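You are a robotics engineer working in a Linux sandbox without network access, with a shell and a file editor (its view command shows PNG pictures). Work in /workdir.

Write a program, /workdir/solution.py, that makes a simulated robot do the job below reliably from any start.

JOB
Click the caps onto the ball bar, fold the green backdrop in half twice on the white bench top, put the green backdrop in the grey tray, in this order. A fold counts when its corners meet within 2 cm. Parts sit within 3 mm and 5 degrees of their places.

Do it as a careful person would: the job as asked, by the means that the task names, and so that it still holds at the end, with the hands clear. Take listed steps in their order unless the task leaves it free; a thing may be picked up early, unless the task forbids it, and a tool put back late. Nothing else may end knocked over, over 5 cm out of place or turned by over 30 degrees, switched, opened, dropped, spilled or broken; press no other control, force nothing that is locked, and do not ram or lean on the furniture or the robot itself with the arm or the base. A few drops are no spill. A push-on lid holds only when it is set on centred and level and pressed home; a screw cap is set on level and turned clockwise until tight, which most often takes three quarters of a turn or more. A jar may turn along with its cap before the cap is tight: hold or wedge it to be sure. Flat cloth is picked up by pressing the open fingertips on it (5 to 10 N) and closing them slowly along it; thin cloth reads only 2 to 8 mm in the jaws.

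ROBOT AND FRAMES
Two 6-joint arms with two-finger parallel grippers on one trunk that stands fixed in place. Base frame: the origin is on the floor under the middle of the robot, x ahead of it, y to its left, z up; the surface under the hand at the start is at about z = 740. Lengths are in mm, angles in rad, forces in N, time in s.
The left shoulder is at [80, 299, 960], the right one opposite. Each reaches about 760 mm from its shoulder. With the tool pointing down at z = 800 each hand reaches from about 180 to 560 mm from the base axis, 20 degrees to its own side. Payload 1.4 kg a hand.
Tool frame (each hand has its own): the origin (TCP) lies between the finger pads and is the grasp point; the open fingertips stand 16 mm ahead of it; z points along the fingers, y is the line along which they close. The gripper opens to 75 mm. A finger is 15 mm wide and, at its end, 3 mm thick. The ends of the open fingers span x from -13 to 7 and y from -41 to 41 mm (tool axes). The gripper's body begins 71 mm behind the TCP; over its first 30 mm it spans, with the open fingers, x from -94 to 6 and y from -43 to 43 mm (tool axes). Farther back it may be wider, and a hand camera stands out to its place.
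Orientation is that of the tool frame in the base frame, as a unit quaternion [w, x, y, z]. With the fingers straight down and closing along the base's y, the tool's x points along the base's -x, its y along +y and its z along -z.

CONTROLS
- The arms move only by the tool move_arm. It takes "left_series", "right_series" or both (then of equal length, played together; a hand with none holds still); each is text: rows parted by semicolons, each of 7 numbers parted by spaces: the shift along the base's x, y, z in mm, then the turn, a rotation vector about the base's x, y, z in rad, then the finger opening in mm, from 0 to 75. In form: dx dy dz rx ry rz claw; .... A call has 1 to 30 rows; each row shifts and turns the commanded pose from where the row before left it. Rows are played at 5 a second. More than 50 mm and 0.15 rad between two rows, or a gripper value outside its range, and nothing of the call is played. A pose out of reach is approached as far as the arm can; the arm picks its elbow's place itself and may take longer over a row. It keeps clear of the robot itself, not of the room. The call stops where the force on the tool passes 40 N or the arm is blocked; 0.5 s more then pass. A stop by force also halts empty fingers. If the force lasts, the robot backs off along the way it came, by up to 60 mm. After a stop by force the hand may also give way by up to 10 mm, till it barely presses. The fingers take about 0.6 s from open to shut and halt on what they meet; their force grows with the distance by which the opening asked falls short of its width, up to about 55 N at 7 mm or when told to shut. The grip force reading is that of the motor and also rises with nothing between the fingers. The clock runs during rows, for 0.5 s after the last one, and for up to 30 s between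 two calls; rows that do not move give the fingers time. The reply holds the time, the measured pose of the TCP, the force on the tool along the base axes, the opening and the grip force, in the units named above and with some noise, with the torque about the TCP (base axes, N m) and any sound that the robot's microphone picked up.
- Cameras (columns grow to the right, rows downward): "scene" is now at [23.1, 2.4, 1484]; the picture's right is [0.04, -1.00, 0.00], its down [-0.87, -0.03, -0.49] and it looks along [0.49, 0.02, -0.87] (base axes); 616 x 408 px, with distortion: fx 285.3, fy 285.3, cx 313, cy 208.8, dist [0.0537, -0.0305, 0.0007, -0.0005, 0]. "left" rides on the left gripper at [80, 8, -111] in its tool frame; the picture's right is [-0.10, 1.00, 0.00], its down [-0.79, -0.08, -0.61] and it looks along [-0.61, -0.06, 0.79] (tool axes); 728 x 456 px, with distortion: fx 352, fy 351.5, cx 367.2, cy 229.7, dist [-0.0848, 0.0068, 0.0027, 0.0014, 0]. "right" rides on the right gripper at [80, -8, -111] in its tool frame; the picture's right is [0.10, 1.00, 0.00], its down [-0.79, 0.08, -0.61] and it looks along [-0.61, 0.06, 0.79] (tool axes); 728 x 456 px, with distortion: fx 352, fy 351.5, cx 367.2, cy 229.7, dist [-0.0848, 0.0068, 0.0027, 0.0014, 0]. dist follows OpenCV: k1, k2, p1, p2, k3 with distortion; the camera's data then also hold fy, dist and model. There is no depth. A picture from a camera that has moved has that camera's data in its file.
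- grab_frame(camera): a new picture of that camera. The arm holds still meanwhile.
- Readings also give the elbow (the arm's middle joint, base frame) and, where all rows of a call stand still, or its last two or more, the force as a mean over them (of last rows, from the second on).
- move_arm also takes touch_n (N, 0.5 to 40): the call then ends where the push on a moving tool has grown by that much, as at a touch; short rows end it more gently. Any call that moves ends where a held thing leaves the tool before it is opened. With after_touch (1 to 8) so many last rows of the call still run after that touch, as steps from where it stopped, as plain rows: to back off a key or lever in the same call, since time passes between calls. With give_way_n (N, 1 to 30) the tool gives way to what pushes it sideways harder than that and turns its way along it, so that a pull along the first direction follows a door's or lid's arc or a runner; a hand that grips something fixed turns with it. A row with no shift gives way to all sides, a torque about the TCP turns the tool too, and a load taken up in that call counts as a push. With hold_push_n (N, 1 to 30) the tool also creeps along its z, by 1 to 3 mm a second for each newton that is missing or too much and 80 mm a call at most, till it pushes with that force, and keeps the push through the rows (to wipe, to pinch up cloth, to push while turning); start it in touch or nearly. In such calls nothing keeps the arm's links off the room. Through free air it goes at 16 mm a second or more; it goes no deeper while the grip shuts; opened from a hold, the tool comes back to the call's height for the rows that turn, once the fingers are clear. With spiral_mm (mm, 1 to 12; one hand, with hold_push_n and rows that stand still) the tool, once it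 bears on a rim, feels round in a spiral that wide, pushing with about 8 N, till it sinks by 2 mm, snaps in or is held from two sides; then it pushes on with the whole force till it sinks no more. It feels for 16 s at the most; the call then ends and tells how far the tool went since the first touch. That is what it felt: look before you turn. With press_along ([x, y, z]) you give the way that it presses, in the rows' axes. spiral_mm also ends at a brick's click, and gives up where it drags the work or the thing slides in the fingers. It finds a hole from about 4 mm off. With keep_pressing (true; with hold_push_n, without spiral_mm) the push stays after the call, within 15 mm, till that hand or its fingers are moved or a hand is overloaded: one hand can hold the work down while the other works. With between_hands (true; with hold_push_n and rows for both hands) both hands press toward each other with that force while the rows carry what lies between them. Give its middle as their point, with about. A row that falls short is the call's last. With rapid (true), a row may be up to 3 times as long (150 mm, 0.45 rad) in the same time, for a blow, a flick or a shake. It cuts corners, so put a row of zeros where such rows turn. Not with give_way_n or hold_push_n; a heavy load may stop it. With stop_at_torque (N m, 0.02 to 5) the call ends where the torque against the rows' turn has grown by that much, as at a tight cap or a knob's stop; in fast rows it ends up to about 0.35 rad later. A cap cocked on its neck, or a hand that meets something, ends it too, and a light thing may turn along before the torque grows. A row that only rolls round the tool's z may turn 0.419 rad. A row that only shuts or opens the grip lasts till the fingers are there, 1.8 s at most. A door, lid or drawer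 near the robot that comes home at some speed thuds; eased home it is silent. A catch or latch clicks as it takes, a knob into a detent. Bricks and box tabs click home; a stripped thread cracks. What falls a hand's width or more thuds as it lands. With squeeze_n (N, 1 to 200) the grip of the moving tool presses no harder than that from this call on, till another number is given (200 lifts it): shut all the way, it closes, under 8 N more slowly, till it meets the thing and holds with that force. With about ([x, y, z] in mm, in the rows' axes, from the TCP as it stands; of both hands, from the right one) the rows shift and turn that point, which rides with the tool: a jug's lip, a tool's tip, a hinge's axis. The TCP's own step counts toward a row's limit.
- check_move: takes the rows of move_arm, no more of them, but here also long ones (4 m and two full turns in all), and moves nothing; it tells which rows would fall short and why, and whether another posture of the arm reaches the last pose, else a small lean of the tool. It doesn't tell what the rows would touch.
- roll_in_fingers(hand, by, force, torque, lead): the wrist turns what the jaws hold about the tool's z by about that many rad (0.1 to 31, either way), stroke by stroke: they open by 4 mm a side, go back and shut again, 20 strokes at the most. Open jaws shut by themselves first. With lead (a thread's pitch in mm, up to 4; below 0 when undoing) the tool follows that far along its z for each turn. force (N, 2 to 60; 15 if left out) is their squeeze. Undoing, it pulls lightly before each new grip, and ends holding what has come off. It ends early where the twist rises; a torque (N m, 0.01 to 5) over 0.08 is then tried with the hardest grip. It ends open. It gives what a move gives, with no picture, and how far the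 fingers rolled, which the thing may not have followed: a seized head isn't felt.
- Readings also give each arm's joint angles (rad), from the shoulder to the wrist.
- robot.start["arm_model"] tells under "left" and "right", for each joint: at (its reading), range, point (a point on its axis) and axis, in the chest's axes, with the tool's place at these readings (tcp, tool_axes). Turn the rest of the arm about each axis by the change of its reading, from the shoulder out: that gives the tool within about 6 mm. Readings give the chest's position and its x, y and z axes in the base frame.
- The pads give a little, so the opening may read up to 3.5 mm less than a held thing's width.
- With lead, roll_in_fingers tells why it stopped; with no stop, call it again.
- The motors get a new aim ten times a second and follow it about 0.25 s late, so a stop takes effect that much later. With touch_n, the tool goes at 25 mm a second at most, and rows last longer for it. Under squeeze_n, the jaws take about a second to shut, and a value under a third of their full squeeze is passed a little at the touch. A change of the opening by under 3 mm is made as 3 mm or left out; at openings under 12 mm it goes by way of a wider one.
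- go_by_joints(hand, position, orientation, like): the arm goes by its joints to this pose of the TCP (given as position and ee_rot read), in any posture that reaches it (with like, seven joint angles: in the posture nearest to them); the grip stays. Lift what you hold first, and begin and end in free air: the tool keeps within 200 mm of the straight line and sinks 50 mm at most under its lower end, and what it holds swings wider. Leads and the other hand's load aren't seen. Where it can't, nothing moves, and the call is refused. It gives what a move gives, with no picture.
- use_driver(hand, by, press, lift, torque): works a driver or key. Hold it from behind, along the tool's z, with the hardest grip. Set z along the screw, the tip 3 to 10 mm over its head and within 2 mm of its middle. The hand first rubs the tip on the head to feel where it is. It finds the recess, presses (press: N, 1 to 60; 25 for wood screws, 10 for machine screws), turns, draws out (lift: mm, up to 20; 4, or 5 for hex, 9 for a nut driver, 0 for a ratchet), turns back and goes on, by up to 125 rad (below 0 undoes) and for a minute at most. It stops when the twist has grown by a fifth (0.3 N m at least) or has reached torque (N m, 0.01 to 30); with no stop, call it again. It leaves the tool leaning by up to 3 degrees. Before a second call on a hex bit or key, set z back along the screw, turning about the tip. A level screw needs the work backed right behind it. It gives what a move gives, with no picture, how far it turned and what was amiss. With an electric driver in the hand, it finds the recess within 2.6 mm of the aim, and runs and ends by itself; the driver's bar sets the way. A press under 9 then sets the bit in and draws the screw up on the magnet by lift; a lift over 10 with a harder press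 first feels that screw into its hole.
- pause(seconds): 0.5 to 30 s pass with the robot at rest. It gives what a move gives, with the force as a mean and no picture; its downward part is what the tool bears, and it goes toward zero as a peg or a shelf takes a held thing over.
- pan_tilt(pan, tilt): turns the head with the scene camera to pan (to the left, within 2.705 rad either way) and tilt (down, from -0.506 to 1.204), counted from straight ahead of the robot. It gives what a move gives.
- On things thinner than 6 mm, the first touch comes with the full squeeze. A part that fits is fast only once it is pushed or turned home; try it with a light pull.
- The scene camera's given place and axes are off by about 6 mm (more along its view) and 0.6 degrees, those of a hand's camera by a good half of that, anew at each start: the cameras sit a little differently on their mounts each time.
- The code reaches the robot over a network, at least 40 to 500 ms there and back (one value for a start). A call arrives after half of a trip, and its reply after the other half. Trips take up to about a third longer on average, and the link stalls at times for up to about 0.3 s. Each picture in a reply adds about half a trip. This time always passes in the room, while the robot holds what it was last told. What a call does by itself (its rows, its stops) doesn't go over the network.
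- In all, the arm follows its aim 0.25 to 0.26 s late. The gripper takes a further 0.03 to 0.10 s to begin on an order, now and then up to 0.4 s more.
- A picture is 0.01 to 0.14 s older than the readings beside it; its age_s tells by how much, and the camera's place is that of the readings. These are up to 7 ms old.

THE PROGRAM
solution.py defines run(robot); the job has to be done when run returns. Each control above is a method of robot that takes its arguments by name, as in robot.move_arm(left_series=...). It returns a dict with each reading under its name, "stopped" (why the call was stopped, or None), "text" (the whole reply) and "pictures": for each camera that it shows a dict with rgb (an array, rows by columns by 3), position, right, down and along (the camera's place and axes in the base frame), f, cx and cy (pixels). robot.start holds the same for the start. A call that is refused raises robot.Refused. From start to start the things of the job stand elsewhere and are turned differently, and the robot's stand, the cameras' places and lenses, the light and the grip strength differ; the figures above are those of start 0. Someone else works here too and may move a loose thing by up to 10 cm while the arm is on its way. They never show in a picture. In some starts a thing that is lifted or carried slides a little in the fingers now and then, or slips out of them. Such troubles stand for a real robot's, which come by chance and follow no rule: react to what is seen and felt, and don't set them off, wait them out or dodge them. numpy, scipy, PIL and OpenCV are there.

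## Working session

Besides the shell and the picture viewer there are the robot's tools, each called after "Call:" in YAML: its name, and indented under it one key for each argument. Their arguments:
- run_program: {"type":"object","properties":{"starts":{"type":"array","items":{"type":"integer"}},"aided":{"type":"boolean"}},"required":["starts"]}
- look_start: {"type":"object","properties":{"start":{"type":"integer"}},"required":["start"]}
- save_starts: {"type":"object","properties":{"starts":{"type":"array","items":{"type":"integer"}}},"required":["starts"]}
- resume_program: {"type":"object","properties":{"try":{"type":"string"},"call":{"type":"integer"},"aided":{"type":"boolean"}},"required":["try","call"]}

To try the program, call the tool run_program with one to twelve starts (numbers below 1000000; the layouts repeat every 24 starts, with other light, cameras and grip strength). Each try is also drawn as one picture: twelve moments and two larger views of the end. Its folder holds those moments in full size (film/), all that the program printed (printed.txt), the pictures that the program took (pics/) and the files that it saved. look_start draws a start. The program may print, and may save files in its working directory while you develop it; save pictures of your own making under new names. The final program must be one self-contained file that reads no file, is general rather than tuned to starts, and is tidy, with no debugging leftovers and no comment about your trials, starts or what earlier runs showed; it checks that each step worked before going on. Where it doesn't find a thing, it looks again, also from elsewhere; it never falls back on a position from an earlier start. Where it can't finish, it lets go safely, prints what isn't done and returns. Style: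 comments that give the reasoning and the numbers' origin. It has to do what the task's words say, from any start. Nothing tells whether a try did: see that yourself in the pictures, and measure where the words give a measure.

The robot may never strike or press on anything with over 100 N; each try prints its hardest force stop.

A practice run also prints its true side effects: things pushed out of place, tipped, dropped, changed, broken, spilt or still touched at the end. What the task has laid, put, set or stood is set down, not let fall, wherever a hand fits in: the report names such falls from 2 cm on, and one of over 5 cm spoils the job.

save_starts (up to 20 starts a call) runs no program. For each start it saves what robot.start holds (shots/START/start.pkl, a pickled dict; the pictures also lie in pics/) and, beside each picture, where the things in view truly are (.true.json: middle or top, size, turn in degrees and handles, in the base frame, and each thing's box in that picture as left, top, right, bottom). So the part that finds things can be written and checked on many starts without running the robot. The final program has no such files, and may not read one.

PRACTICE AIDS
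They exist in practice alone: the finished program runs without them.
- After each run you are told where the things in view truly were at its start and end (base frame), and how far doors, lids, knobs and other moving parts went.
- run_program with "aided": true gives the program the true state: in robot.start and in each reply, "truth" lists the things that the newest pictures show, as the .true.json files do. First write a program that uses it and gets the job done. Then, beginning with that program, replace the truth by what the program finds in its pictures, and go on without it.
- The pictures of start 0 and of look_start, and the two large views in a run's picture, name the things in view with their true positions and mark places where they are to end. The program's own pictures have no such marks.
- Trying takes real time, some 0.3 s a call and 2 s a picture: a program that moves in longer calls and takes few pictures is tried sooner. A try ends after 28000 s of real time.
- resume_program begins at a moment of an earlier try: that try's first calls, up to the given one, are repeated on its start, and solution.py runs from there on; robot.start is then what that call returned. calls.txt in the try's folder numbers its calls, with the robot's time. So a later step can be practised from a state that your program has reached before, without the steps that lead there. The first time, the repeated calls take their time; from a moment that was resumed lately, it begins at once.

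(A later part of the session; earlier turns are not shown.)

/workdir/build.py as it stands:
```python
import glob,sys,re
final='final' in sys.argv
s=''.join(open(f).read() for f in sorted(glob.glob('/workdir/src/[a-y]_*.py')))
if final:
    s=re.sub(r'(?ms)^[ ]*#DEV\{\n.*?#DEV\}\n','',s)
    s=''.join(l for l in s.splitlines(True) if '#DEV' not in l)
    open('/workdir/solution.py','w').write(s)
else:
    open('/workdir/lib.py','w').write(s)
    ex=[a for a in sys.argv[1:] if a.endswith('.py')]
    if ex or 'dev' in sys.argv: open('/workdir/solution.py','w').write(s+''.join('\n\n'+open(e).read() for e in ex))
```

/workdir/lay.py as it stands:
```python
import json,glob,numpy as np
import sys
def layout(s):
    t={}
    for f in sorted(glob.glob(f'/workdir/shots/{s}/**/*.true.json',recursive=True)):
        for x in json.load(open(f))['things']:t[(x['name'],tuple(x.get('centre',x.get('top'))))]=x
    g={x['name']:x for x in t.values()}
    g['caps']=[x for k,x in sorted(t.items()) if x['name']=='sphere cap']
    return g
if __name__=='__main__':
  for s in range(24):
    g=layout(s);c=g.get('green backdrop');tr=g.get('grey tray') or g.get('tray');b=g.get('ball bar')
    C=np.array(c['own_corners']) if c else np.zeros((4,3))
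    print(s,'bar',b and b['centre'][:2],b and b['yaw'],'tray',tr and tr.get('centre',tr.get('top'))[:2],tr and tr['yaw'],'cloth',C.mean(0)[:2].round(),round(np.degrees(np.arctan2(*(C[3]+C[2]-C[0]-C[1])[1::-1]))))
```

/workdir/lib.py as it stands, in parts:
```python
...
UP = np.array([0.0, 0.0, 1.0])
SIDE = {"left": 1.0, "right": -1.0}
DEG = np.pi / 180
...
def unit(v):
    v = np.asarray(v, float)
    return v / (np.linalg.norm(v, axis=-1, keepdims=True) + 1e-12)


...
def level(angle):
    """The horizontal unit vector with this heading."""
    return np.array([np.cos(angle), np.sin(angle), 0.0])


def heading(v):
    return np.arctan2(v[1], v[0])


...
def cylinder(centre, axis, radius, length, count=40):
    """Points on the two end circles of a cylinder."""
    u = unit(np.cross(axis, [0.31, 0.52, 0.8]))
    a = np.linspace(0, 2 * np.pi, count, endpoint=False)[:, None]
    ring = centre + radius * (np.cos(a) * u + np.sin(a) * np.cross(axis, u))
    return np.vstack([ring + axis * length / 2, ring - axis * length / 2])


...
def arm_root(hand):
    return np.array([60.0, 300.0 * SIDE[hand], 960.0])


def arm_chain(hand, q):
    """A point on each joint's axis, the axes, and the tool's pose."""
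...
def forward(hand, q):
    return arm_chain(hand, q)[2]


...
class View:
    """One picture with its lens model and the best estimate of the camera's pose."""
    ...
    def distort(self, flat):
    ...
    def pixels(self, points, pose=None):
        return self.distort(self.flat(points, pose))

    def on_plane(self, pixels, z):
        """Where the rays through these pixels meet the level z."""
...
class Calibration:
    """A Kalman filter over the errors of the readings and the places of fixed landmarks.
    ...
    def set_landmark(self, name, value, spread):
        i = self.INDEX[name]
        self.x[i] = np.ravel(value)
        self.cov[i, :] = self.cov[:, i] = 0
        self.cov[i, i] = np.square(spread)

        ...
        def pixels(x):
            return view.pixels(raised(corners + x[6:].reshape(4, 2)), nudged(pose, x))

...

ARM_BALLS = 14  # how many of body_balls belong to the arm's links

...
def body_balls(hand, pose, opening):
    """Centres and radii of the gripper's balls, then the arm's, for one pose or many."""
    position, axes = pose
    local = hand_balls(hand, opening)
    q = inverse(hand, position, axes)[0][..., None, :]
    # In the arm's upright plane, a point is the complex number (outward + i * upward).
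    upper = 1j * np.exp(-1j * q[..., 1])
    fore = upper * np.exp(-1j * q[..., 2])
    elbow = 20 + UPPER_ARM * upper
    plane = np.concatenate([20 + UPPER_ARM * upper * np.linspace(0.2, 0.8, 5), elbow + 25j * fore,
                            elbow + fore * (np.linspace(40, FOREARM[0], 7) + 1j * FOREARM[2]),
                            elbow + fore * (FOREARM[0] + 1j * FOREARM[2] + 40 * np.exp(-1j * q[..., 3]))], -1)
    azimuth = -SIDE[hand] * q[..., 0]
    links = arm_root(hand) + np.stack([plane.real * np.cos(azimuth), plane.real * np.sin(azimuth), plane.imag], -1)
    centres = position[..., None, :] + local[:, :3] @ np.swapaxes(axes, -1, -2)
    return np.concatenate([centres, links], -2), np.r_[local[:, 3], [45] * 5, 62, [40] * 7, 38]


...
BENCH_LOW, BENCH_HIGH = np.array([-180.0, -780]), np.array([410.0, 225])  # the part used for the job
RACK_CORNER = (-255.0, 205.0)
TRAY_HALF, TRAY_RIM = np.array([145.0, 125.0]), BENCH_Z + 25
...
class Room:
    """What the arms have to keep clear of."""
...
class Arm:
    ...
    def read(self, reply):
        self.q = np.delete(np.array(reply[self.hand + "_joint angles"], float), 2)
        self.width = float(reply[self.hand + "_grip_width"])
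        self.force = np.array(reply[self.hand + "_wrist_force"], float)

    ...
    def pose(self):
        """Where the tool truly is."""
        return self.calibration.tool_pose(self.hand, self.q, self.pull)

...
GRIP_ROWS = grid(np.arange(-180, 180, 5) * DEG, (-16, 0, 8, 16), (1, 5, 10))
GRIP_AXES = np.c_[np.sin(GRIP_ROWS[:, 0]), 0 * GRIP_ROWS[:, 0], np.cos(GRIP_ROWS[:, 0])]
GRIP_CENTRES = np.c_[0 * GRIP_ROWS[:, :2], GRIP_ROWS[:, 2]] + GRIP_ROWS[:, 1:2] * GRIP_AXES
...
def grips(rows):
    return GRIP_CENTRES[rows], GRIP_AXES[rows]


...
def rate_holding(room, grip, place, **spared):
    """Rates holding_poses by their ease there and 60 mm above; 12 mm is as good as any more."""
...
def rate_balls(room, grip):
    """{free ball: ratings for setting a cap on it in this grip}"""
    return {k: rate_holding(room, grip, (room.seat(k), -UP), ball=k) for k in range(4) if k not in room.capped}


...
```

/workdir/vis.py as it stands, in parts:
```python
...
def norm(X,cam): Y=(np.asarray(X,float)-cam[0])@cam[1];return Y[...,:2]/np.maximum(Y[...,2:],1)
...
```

```bash
cd /workdir && python3 - <<'E'
from lib import *
import pickle,json
ims=[]
for s in (11,8):
    st=pickle.load(open(f'shots/{s}/start.pkl','rb'))
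    v=View('scene',st['pictures']['scene']);im=cv2.resize(v.rgb[...,::-1].copy(),None,fx=1.5,fy=1.5)
    for h in SIDE:
        q=np.delete(np.array(st[h+'_joint angles']),2);c,r=body_balls(h,forward(h,q),75)
        for p,k in zip(c[-ARM_BALLS:],r[-ARM_BALLS:]):
            ring=cylinder(p,unit(p-v.pose[0]),k,0);cv2.polylines(im,[(v.pixels(ring)*1.5).astype(np.int32)],True,(0,0,255),1)
    from lay import layout
    b=layout(s)['ball bar']['centre']
    for dx,dy,col in((-265,213,(0,255,0)),(-255,205,(0,255,255))):
        pts=np.array([[b[0]+dx,b[1]+dy,z] for z in range(500,1400,20)],float);cv2.polylines(im,[(v.pixels(pts)*1.5).astype(np.int32)],False,col,1)
    ims.append(im)
cv2.imwrite('v/a.png',np.vstack(ims))
E
```

```text
(no output)
```

View /workdir/v/a.png

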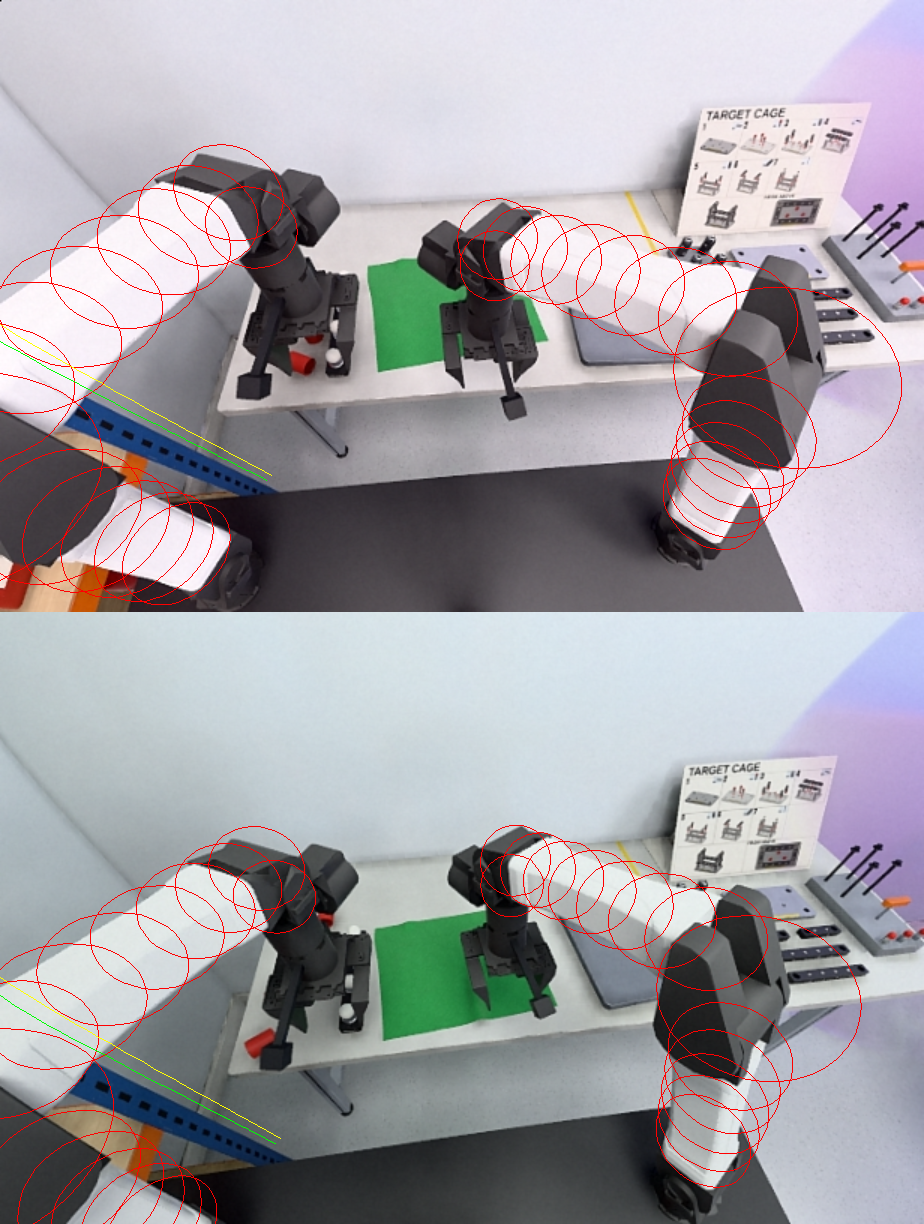

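```bash
cd /workdir && python3 - <<'E'
from lib import *
import pickle,json
from lay import layout
np.set_printoptions(precision=1,suppress=True,linewidth=190)
A=[];B=[]
for s in range(24):
    st=pickle.load(open(f'shots/{s}/start.pkl','rb'))
    v=View('scene',st['pictures']['scene']);r,g,b=cv2.split(v.rgb.astype(float))
    m=(b>1.9*r+15)&(b>1.25*g);m[:,300:]=0;m=cv2.morphologyEx(m.astype(np.uint8),cv2.MORPH_CLOSE,np.ones((3,3)))
    if m.sum()<150:continue
    px=np.argwhere(m)[:,::-1];p=v.on_plane(px,0)-v.pose[0];az=np.arctan2(p[:,1],p[:,0])
    lo,hi=np.percentile(az,[1,99]);bar=np.array(layout(s)['ball bar']['centre'][:2]);e=v.pose[0][:2]-bar
    print(s,bar,e,m.sum(),lo/DEG,hi/DEG);A.append([*e,lo]);B.append([*e,hi])
for L in(A,B):
    L=np.array(L);n=np.c_[-np.sin(L[:,2]),np.cos(L[:,2])];x=np.linalg.lstsq(n,(n*L[:,:2]).sum(1),rcond=None)[0];print(x,n@x-(n*L[:,:2]).sum(1))
E
```

```text
0 [383. 290.] [-359.9 -287.6] 1979 80.68614448320143 84.73238236230141
2 [483. 340.] [-458.8 -327.8] 1002 71.15601980880298 74.01032065331046
3 [433. 390.] [-407.2 -376.5] 174 77.80089451396503 81.26357954207558
4 [483. 290.] [-454.5 -286.6] 1721 70.34693927441853 74.18355878182533
7 [483. 290.] [-456.4 -289. ] 553 70.40184279801899 72.64169545990207
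8 [533. 190.] [-499.4 -200.6] 2688 61.82479592548323 66.01914741259024
10 [383. 290.] [-360.5 -285.1] 1533 82.03117086145055 85.27151862853373
11 [533. 240.] [-504.3 -245.7] 2276 63.46168559908819 67.22040748352127
13 [483. 290.] [-454.  -289.4] 2348 71.75281972484052 75.57955721799836
15 [483. 290.] [-454.3 -284.9] 191 68.89999238920284 70.21734468002131
17 [383. 340.] [-365. -331.] 2498 81.49343997304432 85.21048564773982
18 [483. 390.] [-456.2 -378.3] 946 72.67151406797899 75.38389032969017
23 [483. 290.] [-459.3 -285.2] 510 70.90666824330788 73.41940377229156
[-287.2  186. ] [ 4.9  3.5  1.6  1.4 -0.1 -4.5 -7.3 -1.4 -9.6 13.6 -0.5  6.7 -8.5]
[-320.9  169. ] [  3.1   4.3  -2.4  -4.4   7.3 -12.9  -2.   -8.5 -14.7  28.1  -2.2   7.2  -3. ]
```

```bash
cd /workdir && python3 - <<'E'
from lib import *
import pickle,json
from lay import layout
np.set_printoptions(precision=1,suppress=True,linewidth=190)
A=[];B=[];ims=[]
for s in (4,8,11,13):
  bar=np.array(layout(s)['ball bar']['centre'][:2]);n=0
  for d,c in pickle.load(open(f'runs/080_start{s}/views.pkl','rb')):
    v=View.__new__(View);v.__dict__.update(d);r,g,b=cv2.split(v.rgb.astype(float))
    m=(b>1.9*r+15)&(b>1.25*g);m=cv2.morphologyEx(m.astype(np.uint8),cv2.MORPH_OPEN,np.ones((3,3)))
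    if m.sum()<300:continue
    if v.camera=='scene':
        n+=1
        if n>1:continue
    px=np.argwhere(m)[:,::-1];fl=(px-v.centre)/v.focal
    for _ in range(8):fl=fl+(px-v.distort(fl))/v.focal
    p=np.c_[fl,np.ones(len(fl))]@v.pose[1].T;az=np.arctan2(p[:,1],p[:,0])%(2*np.pi)
    lo,hi=np.percentile(az,[.5,99.5]);e=v.pose[0][:2]-bar
    print(s,v.camera,e,m.sum(),round(lo/DEG,1),round(hi/DEG,1));A.append([*e,lo]);B.append([*e,hi])
    if v.camera!='scene':ims.append(v.rgb[...,::-1])
if ims:cv2.imwrite('v/a.png',np.vstack(ims[:2]))
E
```

```text
4 scene [-458.8 -279.1] 2796 69.7 73.7
4 left [-10.8 -52.6] 5741 134.2 167.0
4 left [-209.    -5.3] 11927 97.6 119.8
4 left [-210.4   12.8] 12532 97.8 117.2
4 left [-175.4   17.6] 8122 100.9 103.9
4 left [-174.5   16.1] 8204 100.9 103.9
4 left [-93.4 -13.1] 6617 128.8 137.9
4 left [ 23.9 -49.6] 15896 114.8 144.8
4 left [-51.8 251.9] 401 238.8 287.8
4 left [102.7 -30.1] 2539 120.3 151.9
4 left [ 62.8 208.6] 307 248.7 283.2
4 left [-29.6 -22.1] 5738 135.8 169.0
4 left [19.2 31.7] 1818 147.2 153.6
8 scene [-508.7 -179.4] 3293 59.3 63.6
8 left [-76.6 -56.9] 1256 124.9 132.6
8 left [-209.8  -23.6] 2057 95.8 114.4
8 left [-104.1    3.1] 36434 105.3 137.5
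8 left [-102.3  186. ] 8587 164.9 176.3
8 left [-99.4 185.5] 8623 164.9 176.1
8 left [-114.1 -105.3] 4146 116.5 148.6
8 left [-112.2 -102.7] 4788 117.0 162.6
8 left [-250.3  -47.9] 509 285.7 301.3
8 left [-267.4  -35.4] 435 294.4 300.0
8 left [-284.6  -22.7] 672 294.3 299.5
8 left [-301.8  -10.2] 1388 273.5 300.5
8 left [-317.9    3.5] 1554 272.6 300.2
8 left [-334.7   15.5] 1809 275.6 299.8
8 left [-349.8   24.7] 1755 279.4 298.8
8 left [-350.   24.] 1603 279.2 298.4
8 left [-349.8   24.4] 1643 279.3 298.4
8 left [-350.1   24.4] 1651 279.2 298.4
8 left [-350.1   24.4] 1663 279.2 298.0
8 left [-350.3   24. ] 1665 279.2 298.0
8 left [-350.3   24.1] 1792 279.3 298.1
8 left [-350.2   24.5] 1786 279.4 298.2
8 left [-350.1   24.7] 1849 279.5 298.0
8 left [-350.7   24.4] 1597 279.2 297.8
8 left [-350.4   24.8] 1657 279.4 297.9
11 scene [-509.1 -229.3] 2760 62.1 66.0
11 left [-258.5   37.1] 7783 101.2 112.9
11 left [-52.9  78.4] 479 113.3 115.8
11 left [-207.1  -57.4] 14024 97.7 115.6
11 left [-144.5   18.5] 16688 103.9 135.8
11 left [-145.5   15.5] 17324 104.0 135.5
11 left [-43.3  43.2] 3173 143.1 151.3
11 left [-224.5 -185. ] 18831 95.2 105.2
11 left [21.6  1.6] 2433 116.4 150.3
11 left [20.7 -0.3] 4317 116.4 150.3
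13 scene [-459.  -279.3] 2682 71.0 74.9
13 left [ -12.5 -174.2] 1710 108.5 129.3
13 left [-222.1   -0.2] 12076 96.1 115.6
13 left [-4.1 36.7] 29289 115.0 171.9
13 left [-85.8 -19.7] 2169 106.8 109.6
13 left [-79.1 302.7] 324 239.6 281.9
13 left [-88.8 -38.5] 9342 106.8 134.2
13 left [108.7 -14.2] 1660 120.7 153.0
13 left [-23.8  -9.4] 6169 136.7 169.5
```

```bash
cd /workdir && python3 - <<'E'
from lib import *
import pickle,json
from lay import layout
ims=[]
for s,want in ((11,(-258.5,37.1)),(11,(-224.5,-185)),(8,(-104.1,3.1)),(13,(-4.1,36.7))):
  bar=np.array(layout(s)['ball bar']['centre'][:2])
  for d,c in pickle.load(open(f'runs/080_start{s}/views.pkl','rb')):
    v=View.__new__(View);v.__dict__.update(d)
    if np.linalg.norm(v.pose[0][:2]-bar-want)<.3:
        im=v.rgb[...,::-1].copy()
        for dx,dy,col in((-286,197,(0,255,0)),(-324,197,(0,255,255))):
            for z in range(500,1500,100):
                p=np.array([bar[0]+dx,bar[1]+dy,z]);
                if (p-v.pose[0])@v.pose[1][:,2]>30:
                    u=tuple(v.pixels(p).astype(int).tolist());cv2.circle(im,u,3,col,-1);cv2.putText(im,str(z),u,0,.4,col)
        ims.append(im);break
cv2.imwrite('v/a.png',np.vstack([np.hstack(ims[:2]),np.hstack(ims[2:])]))
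E
```

```text
(no output)
```

View /workdir/v/a.png

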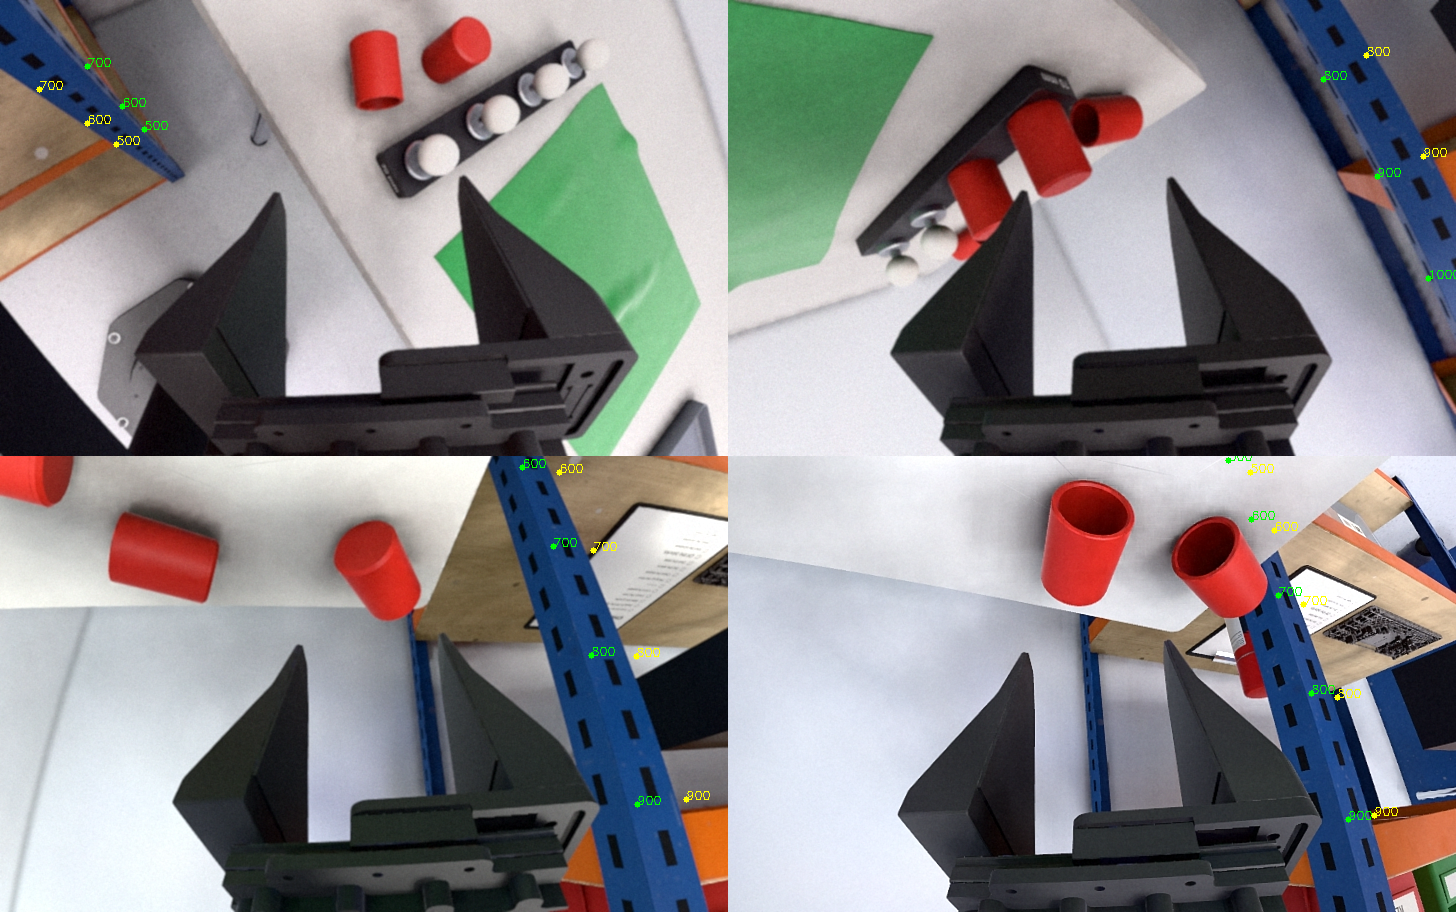

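```bash
cd /workdir && python3 - <<'E'
from lib import *
import pickle,json
from lay import layout
np.set_printoptions(precision=1,suppress=True,linewidth=190)
for s in (4,8,11,13):
  bar=np.array(layout(s)['ball bar']['centre'][:2]);L=[]
  for i,(d,c) in enumerate(pickle.load(open(f'runs/080_start{s}/views.pkl','rb'))):
    if d['camera']!='left':continue
    q=d['q'];az=-q[0];rel=bar+[-286,197]-[60,300];lat=rel@[-np.sin(az),np.cos(az)];al=rel@[np.cos(az),np.sin(az)]
    pts,_,_=arm_chain('left',q);e=np.linalg.norm(pts[2][:2]-[60,300]);L.append((round(lat),round(al),'elbow r',round(e),'z',round(pts[2][2]),i))
  print(s,sorted(L)[:5])
E
```

```text
4 [(83, 217, 'elbow r', 173, 'z', 1175, 5), (99, 209, 'elbow r', 57, 'z', 1221, 7), (110, 204, 'elbow r', 212, 'z', 1141, 21), (112, 203, 'elbow r', 210, 'z', 1143, 22), (115, 201, 'elbow r', 174, 'z', 1175, 19)]
8 [(57, 198, 'elbow r', 70, 'z', 1219, 6), (88, 187, 'elbow r', 26, 'z', 1224, 52), (89, 186, 'elbow r', 110, 'z', 1208, 1), (92, 184, 'elbow r', 55, 'z', 1222, 50), (92, 184, 'elbow r', 55, 'z', 1222, 51)]
11 [(66, 222, 'elbow r', 179, 'z', 1171, 6), (71, 221, 'elbow r', 75, 'z', 1218, 5), (74, 220, 'elbow r', 130, 'z', 1200, 30), (76, 219, 'elbow r', 92, 'z', 1214, 27), (76, 219, 'elbow r', 138, 'z', 1196, 29)]
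13 [(72, 220, 'elbow r', 170, 'z', 1177, 5), (86, 215, 'elbow r', 50, 'z', 1222, 7), (89, 214, 'elbow r', 218, 'z', 1135, 14), (90, 214, 'elbow r', 216, 'z', 1137, 15), (100, 209, 'elbow r', 184, 'z', 1167, 18)]
```

```bash
cd /workdir && python3 - <<'E'
import re
p='src/b_zroom.py';s=open(p).read()
s=s.replace("ARM_BALLS = 14","ARM_BALLS = 15")
s=s.replace("elbow + 25j * fore,\n","elbow + fore * [25j, 40 + 45j],\n")
s=s.replace("[45] * 5, 62, [40] * 7, 38]","[45] * 5, 68, 68, [42] * 7, 38]")
s=s.replace("RACK_CORNER = (-255.0, 205.0)","RACK_CORNER = (-280.0, 190.0)")
open(p,'w').write(s)
E
python3 build.py; cat > t22.py <<'E'
from lib import *
from lay import layout
import time
def room_of(s):
    g=layout(s);cal=Calibration();b=g['ball bar']['centre'];cal.set_landmark('bar',[b[0],b[1],0],1);r=Room(cal);r.frame=cal.bar.copy()
    r.caps=[(np.array(c['centre']),-level(c['yaw']*DEG) if c['tilt'] else -UP) for c in g['caps']];return r
if __name__=='__main__':
  done=set()
  for s in range(24):
    r=room_of(s);key=tuple(r.frame[:2]);r.caps=[]
    if key in done:continue
    done.add(key)
    for k in range(4):
        line=f'{s} {key[0]:.0f},{key[1]:.0f} ball{k} '
        for others in (set(),{0,1,2,3}-{k}):
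            r.capped=others
            rows=(np.abs(GRIP_ROWS[:,0])<71*DEG)&(GRIP_ROWS[:,1]>=0);B=rate_balls(r,grips(rows))[k].max(1)
            line+=' '+''.join(str(int(np.clip(B[np.abs(GRIP_ROWS[rows,0]/DEG-a)<1].max(),0,9))) if a else '|' for a in range(-70,71,5))
        print(line)
E
python3 t22.py
```

```text
0 383,290 ball0  00399999999999|99999999999930 00399999999999|99999999999930
0 383,290 ball1  00399999999999|99999999999980 00399999999999|99999999999960
0 383,290 ball2  00399999999999|99999999999990 00399999999999|99999999999990
0 383,290 ball3  00399999999999|99999999999990 00399999999999|99999999999990
1 433,290 ball0  00399999999999|99999999999990 00399999999999|99999999999990
1 433,290 ball1  00399999999999|99999999999990 00399999999999|99999999999990
1 433,290 ball2  00399999999999|99999999999990 00399999999999|99999999999990
1 433,290 ball3  00399999999999|99999999999990 00399999999999|99999999999990
2 483,340 ball0  00399999999999|99999999999990 00399999999999|99999999999990
2 483,340 ball1  00399999999999|99999999999990 00399999999999|99999999999990
2 483,340 ball2  00399999999999|99999999999990 00399999999999|99999999999990
2 483,340 ball3  00399999999999|00999999999990 00399999999999|00999999999990
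3 433,390 ball0  00399999999999|99999999999990 00399999999999|99999999999990
3 433,390 ball1  00399999999999|99999999999990 00399999999999|99999999999990
3 433,390 ball2  00399999999999|99999999999990 00399999999999|99999999999990
3 433,390 ball3  00399999999999|99999999999990 00399999999999|99999999999990
4 483,290 ball0  00399999999999|99999999999990 00399999999999|99999999999990
4 483,290 ball1  00399999999999|99999999999990 00399999999999|99999999999990
4 483,290 ball2  00399999999999|99999999999990 00399999999999|99999999999990
4 483,290 ball3  00399999999999|10999999999990 00399999999999|10999999999990
8 533,190 ball0  00399999999999|99999999999990 00399999999999|99999999999990
8 533,190 ball1  00399999999999|99999999999990 00379999999999|99999999999990
8 533,190 ball2  00389999999999|70999999999990 00389999999999|60999999999990
8 533,190 ball3  00399745440000|00000999999990 00399745440000|00000999999990
9 433,340 ball0  00399999999999|99999999999990 00399999999999|99999999999990
9 433,340 ball1  00399999999999|99999999999990 00399999999999|99999999999990
9 433,340 ball2  00399999999999|99999999999990 00399999999999|99999999999990
9 433,340 ball3  00399999999999|99999999999990 00399999999999|99999999999990
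11 533,240 ball0  00399999999999|99999999999990 00399999999999|99999999999990
11 533,240 ball1  00399999999999|99999999999990 00399999999999|99999999999990
11 533,240 ball2  00399999999999|98999999999990 00399999999999|97999999999990
11 533,240 ball3  00399999740000|00004999999980 00366567500000|00004999999640
17 383,340 ball0  00399999999999|99999999999960 00399999999999|99999999999960
17 383,340 ball1  00399999999999|99999999999990 00399999999999|99999999999990
17 383,340 ball2  00399999999999|99999999999990 00399999999999|99999999999990
17 383,340 ball3  00399999999999|99999999999990 00399999999999|99999999999990
18 483,390 ball0  00399999999999|99999999999990 00399999999999|99999999999990
18 483,390 ball1  00399999999999|99999999999990 00399999999999|99999999999990
18 483,390 ball2  00399999999999|99999999999990 00399999999999|99999999999990
18 483,390 ball3  00399999999998|00499999999990 00399999999998|00499999999990
```

```bash
cd /workdir && cat > t23.py <<'E'
from t22 import *
np.set_printoptions(precision=1,suppress=True,linewidth=190)
for s in range(24):
    r=room_of(s);line=f'{s:2d}'
    for c in r.caps:
        t=time.time();sc=rate_holding(r,(GRIP_CENTRES,GRIP_AXES),c,cap=c);d=c[0]-arm_root('left')
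        line+=f' | {sc.max():4.1f} r{np.hypot(*d[:2]):3.0f}'
        if sc.max()<9:line+=f' {c[0][:2]} ax{(heading(c[1])-heading(d))/DEG:.0f} {GRIP_ROWS[np.unravel_index(sc.argmax(),sc.shape)[0]]/[DEG,1,1]}'
    print(line,round(time.time()-t,1))
E
python3 t23.py
```

```text
 0 | 11.9 r230 | 11.9 r315 | 11.8 r423 | 11.8 r612 0.3
 1 | 11.8 r357 | 11.9 r437 | 11.1 r585 | 11.9 r597 0.3
 2 | 12.0 r406 | 11.8 r450 | 11.7 r498 | 11.7 r604 0.3
 3 | 11.8 r304 | 11.8 r359 | 11.8 r526 |  7.8 r624 [659. 474.] ax-148 [115. -16.  10.] 0.3
 4 | 11.8 r349 | 12.0 r410 | 11.0 r602 |  4.2 r713 [773. 303.] ax-29 [-40.  16.  10.] 0.2
 5 | 11.8 r228 | 11.6 r310 | 11.6 r371 | 11.6 r513 0.6
 6 | 10.1 r194 | 11.8 r294 | 11.6 r502 | 11.9 r615 0.3
 7 | 11.8 r327 | 11.6 r419 | 11.3 r547 | 11.8 r613 0.3
 8 | 11.7 r341 | 11.9 r460 | 11.9 r504 |  1.5 r664 [723. 272.] ax-177 [130. -16.  10.] 0.2
 9 | 11.9 r294 | 11.7 r391 | 11.8 r449 | 11.3 r595 0.3
10 | 11.8 r196 | 11.9 r317 | 11.9 r355 | 11.2 r555 0.3
11 | 11.7 r372 | 11.9 r446 | 12.0 r466 | 11.6 r646 0.2
12 | 11.7 r315 | 11.7 r367 | 11.9 r407 | 11.4 r655 0.2
13 | 11.8 r308 | 11.6 r387 | 12.0 r575 | -0.6 r720 [780. 318.] ax-146 [160.   8.   5.] 0.1
14 | 11.9 r311 | 11.8 r425 | 11.9 r462 | 11.9 r605 0.3
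15 | 11.7 r299 | 12.0 r412 | 11.9 r525 | -30.3 r722 [781. 329.] ax60 [-20.  16.  10.] 0.0
16 | 11.9 r375 | 11.8 r398 | 12.0 r444 | 11.2 r545 0.4
17 | 11.8 r301 | 11.7 r366 | 11.6 r401 | 11.6 r467 0.9
18 | 11.9 r349 | 12.0 r432 | 11.7 r433 | 11.8 r551 0.3
19 | 11.8 r371 | 11.8 r479 | 12.0 r522 |  9.8 r616 0.1
20 | 11.8 r273 | 11.9 r349 | 11.6 r450 | 11.9 r514 0.3
21 | 11.9 r347 | 11.7 r425 | 11.9 r551 | 11.8 r571 0.3
22 | 11.8 r343 | 11.9 r488 | 10.7 r480 | 11.1 r689 0.2
23 | 11.9 r284 | 11.9 r350 | 11.9 r361 | 12.0 r644 0.3
```

```bash
cd /workdir && for s in 4 8 11 13; do grep -E "  (half|F[0-9]+ t)|snap|blocked" runs/080_start$s/log.txt | head -12 | sed -E 's/np.float64//g; s/array//g; s/ +/ /g' | cut -c1-200; done
```

```text
 half t 93.2 [373.14 291.87 814.28] e [-1.5 -0.19 0.39] [-0.15 0.29 0.16] F [-1. -0.9 3.3] w 37.0 56.1 [([379.0, 290.0, 806.0], -83.0, 2)]
 REPLY 97.3 ['heard: snap']
 F24 t 100.5 [372.28 289.52 792.21] e [-2.38 -2.77 0.33] [ 0.27 0.24 -0.63] F [-2.4 0.9 4.4] w 37.0 56.1 [([378.0, 290.0, 783.0], -83.0, 0)]
 half t 195.7 [581.64 290.09 813.56] e [-0.54 0.68 -0.23] [-0.02 0.07 -0.11] F [ 0.7 -0.8 2.1] w 36.2 55.6 [([587.0, 290.0, 803.0], -94.0, 1)]
 REPLY 199.9 ['heard: snap']
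 F24 t 203.4 [582.26 289.2 793.24] e [-0.01 -0.18 1.39] [ 0.27 0.26 -0.49] F [-10.3 2.8 6.2] w 36.2 56.1 [([588.0, 290.0, 783.0], -94.0, 0)]
 half t 289.5 [441.77 289.13 809.76] e [-1.18 -0.24 0.89] [-0.18 -0.05 -0.13] F [-4.6 2.6 3.4] w 36.2 55.9 [([449.0, 290.0, 806.0], -63.0, 0)]
 REPLY 293.6 ['heard: snap']
 F24 t 296.8 [441.77 287.15 787.28] e [-1.23 -2.19 0.4 ] [ 0.4 -0.1 0.08] F [-0.4 -0.1 3.3] w 36.2 55.9 [([448.0, 290.0, 783.0], -63.0, 0)]
 half t 351.2 [510.64 303.69 825.13] e [-0.65 -0.23 -0. ] [-0.08 -0.06 0.02] F [0.6 0.7 2.7] w 35.8 56.2 [([518.0, 290.0, 805.0], 105.0, 2)]
 REPLY 354.2 ['heard: snap']
 F24 t 358.4 [510.33 302.8 802.78] e [-0.99 -1.13 -0.35] [-0.06 0.49 0.18] F [0.1 2. 4.3] w 35.8 56.1 [([518.0, 290.0, 783.0], 105.0, 1)]
 half t 98.8 [416.65 185.42 816.2 ] e [-1.02 -0.47 -2.32] [ 0.09 0.47 -0.12] F [ 0.9 -0.1 5.4] w 36.5 49.7 [([427.0, 189.0, 804.0], -163.0, 1)]
 REPLY 103.8 ['heard: snap']
 REPLY 106.9 ['stops so far: 1', 'stopped in row 2 (left hand): the arm was blocked; the commanded pose is now the measured one']
STOPPED stopped in row 2 (left hand): the arm was blocked; the commanded pose is now the measured one
 half t 137.7 [408.61 192.66 803.7 ] e [-11.57 4.41 -13.95] [ 0.98 3.17 -0.04] F [-6.6 1.4 4.6] w 36.2 48.5 [([418.0, 194.0, 790.0], -167.0, 2)]
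 REPLY 148.3 ['stops so far: 2', 'stopped in row 2 (left hand): the arm was blocked; the commanded pose is now the measured one']
STOPPED stopped in row 2 (left hand): the arm was blocked; the commanded pose is now the measured one
 half t 181.4 [432.78 193.12 828.86] e [ 7.8 -1.65 10.94] [-0.62 -3.6 -0.76] F [0. 0.3 4.9] w 36.2 48.2 [([439.0, 187.0, 816.0], 156.0, 3)]
 REPLY 186.9 ['stops so far: 3', 'stopped in row 2 (left hand): the arm was blocked; the commanded pose is now the measured one']
STOPPED stopped in row 2 (left hand): the arm was blocked; the commanded pose is now the measured one
 half t 269.5 [402.93 193.24 816.54] e [-0.07 -0.07 -0.92] [-0.07 0.11 0.08] F [ 0.7 -0.9 3.9] w 35.9 50.1 [([404.0, 195.0, 805.0], -151.0, 1)]
 REPLY 274.5 ['heard: snap', 'stops so far: 3']
 half t 124.8 [421.09 239.78 811.71] e [-1.16 -2.43 -0.71] [-0.28 0.18 -0.55] F [-0.6 -0.7 3.6] w 36.5 49.4 [([429.0, 239.0, 806.0], -120.0, 0)]
 REPLY 127.7 ['heard: snap']
 F24 t 131.8 [420.69 240.18 789.38] e [-1.61 -2.02 -1.04] [-0.2 -0.06 -0.53] F [-2. 0.7 7. ] w 36.5 49.8 [([428.0, 240.0, 783.0], -120.0, 0)]
 half t 211.3 [491.49 242.57 821.53] e [-0.61 0.61 0.97] [-0.35 -0.32 0.52] F [0.6 0.3 3. ] w 36.2 50.2 [([498.0, 240.0, 805.0], 92.0, 1)]
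 REPLY 215.3 ['heard: snap']
 F24 t 218.4 [491.2 242.47 798.62] e [-1.03 0.47 0.01] [-0.64 -0.05 0.26] F [-4.8 -0.7 3.8] w 36.2 49.9 [([498.0, 240.0, 783.0], 92.0, 0)]
 half t 270.7 [561.43 242.78 817.86] e [-0.84 -0.4 -3.56] [ 0.3 -0.32 -0.12] F [-4.6 -1.7 2.2] w 36.0 49.9 [([568.0, 240.0, 802.0], 112.0, 0)]
 REPLY 274.8 ['heard: snap']
 F24 t 278.1 [562.12 243.29 799.46] e [-0.2 0.1 0.04] [-0.1 -0.37 -0.09] F [-5.7 -1.3 4.5] w 36.0 50.2 [([568.0, 240.0, 783.0], 112.0, 0)]
 half t 159.1 [379.27 292.06 820.44] e [-1.24 -1.44 -1.07] [ 0.4 0.64 -0.37] F [-3.3 3. 2. ] w 36.8 55.1 [([377.0, 290.0, 802.0], -89.0, 0)]
 REPLY 164.0 ['heard: snap']
 F24 t 168.2 [379.91 290.98 801. ] e [-0.4 -2.61 1.53] [ 0.64 0.37 -0.62] F [-8. 3.5 5.8] w 36.8 54.5 [([378.0, 290.0, 783.0], -89.0, 0)]
 half t 221.8 [590.74 296.58 811.05] e [ 0.16 -1.25 -1.95] [0.24 0.02 0.17] F [ 1.2 -1.5 2.3] w 36.5 55.2 [([588.0, 289.0, 802.0], -95.0, 0)]
 REPLY 227.0 ['heard: snap']
 F24 t 231.4 [591.38 297.55 791.78] e [ 0.81 -0.28 0.82] [ 1.08 0.3 -0.51] F [-4.3 0.5 5.3] w 36.3 54.8 [([588.0, 290.0, 783.0], -96.0, 0)]
 half t 399.5 [449.04 297.7 812.54] e [-0.19 0.84 -1.94] [0.12 0.4 0.13] F [-0.9 0.4 2.5] w 36.0 54.6 [([448.0, 289.0, 803.0], -100.0, 0)]
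 REPLY 404.4 ['heard: snap']
 F24 t 408.6 [449.02 298.02 792.86] e [-0.21 1.16 0.38] [ 0.09 0.68 -0.29] F [-5.3 0.6 5.2] w 36.0 54.3 [([448.0, 290.0, 783.0], -101.0, 0)]
```

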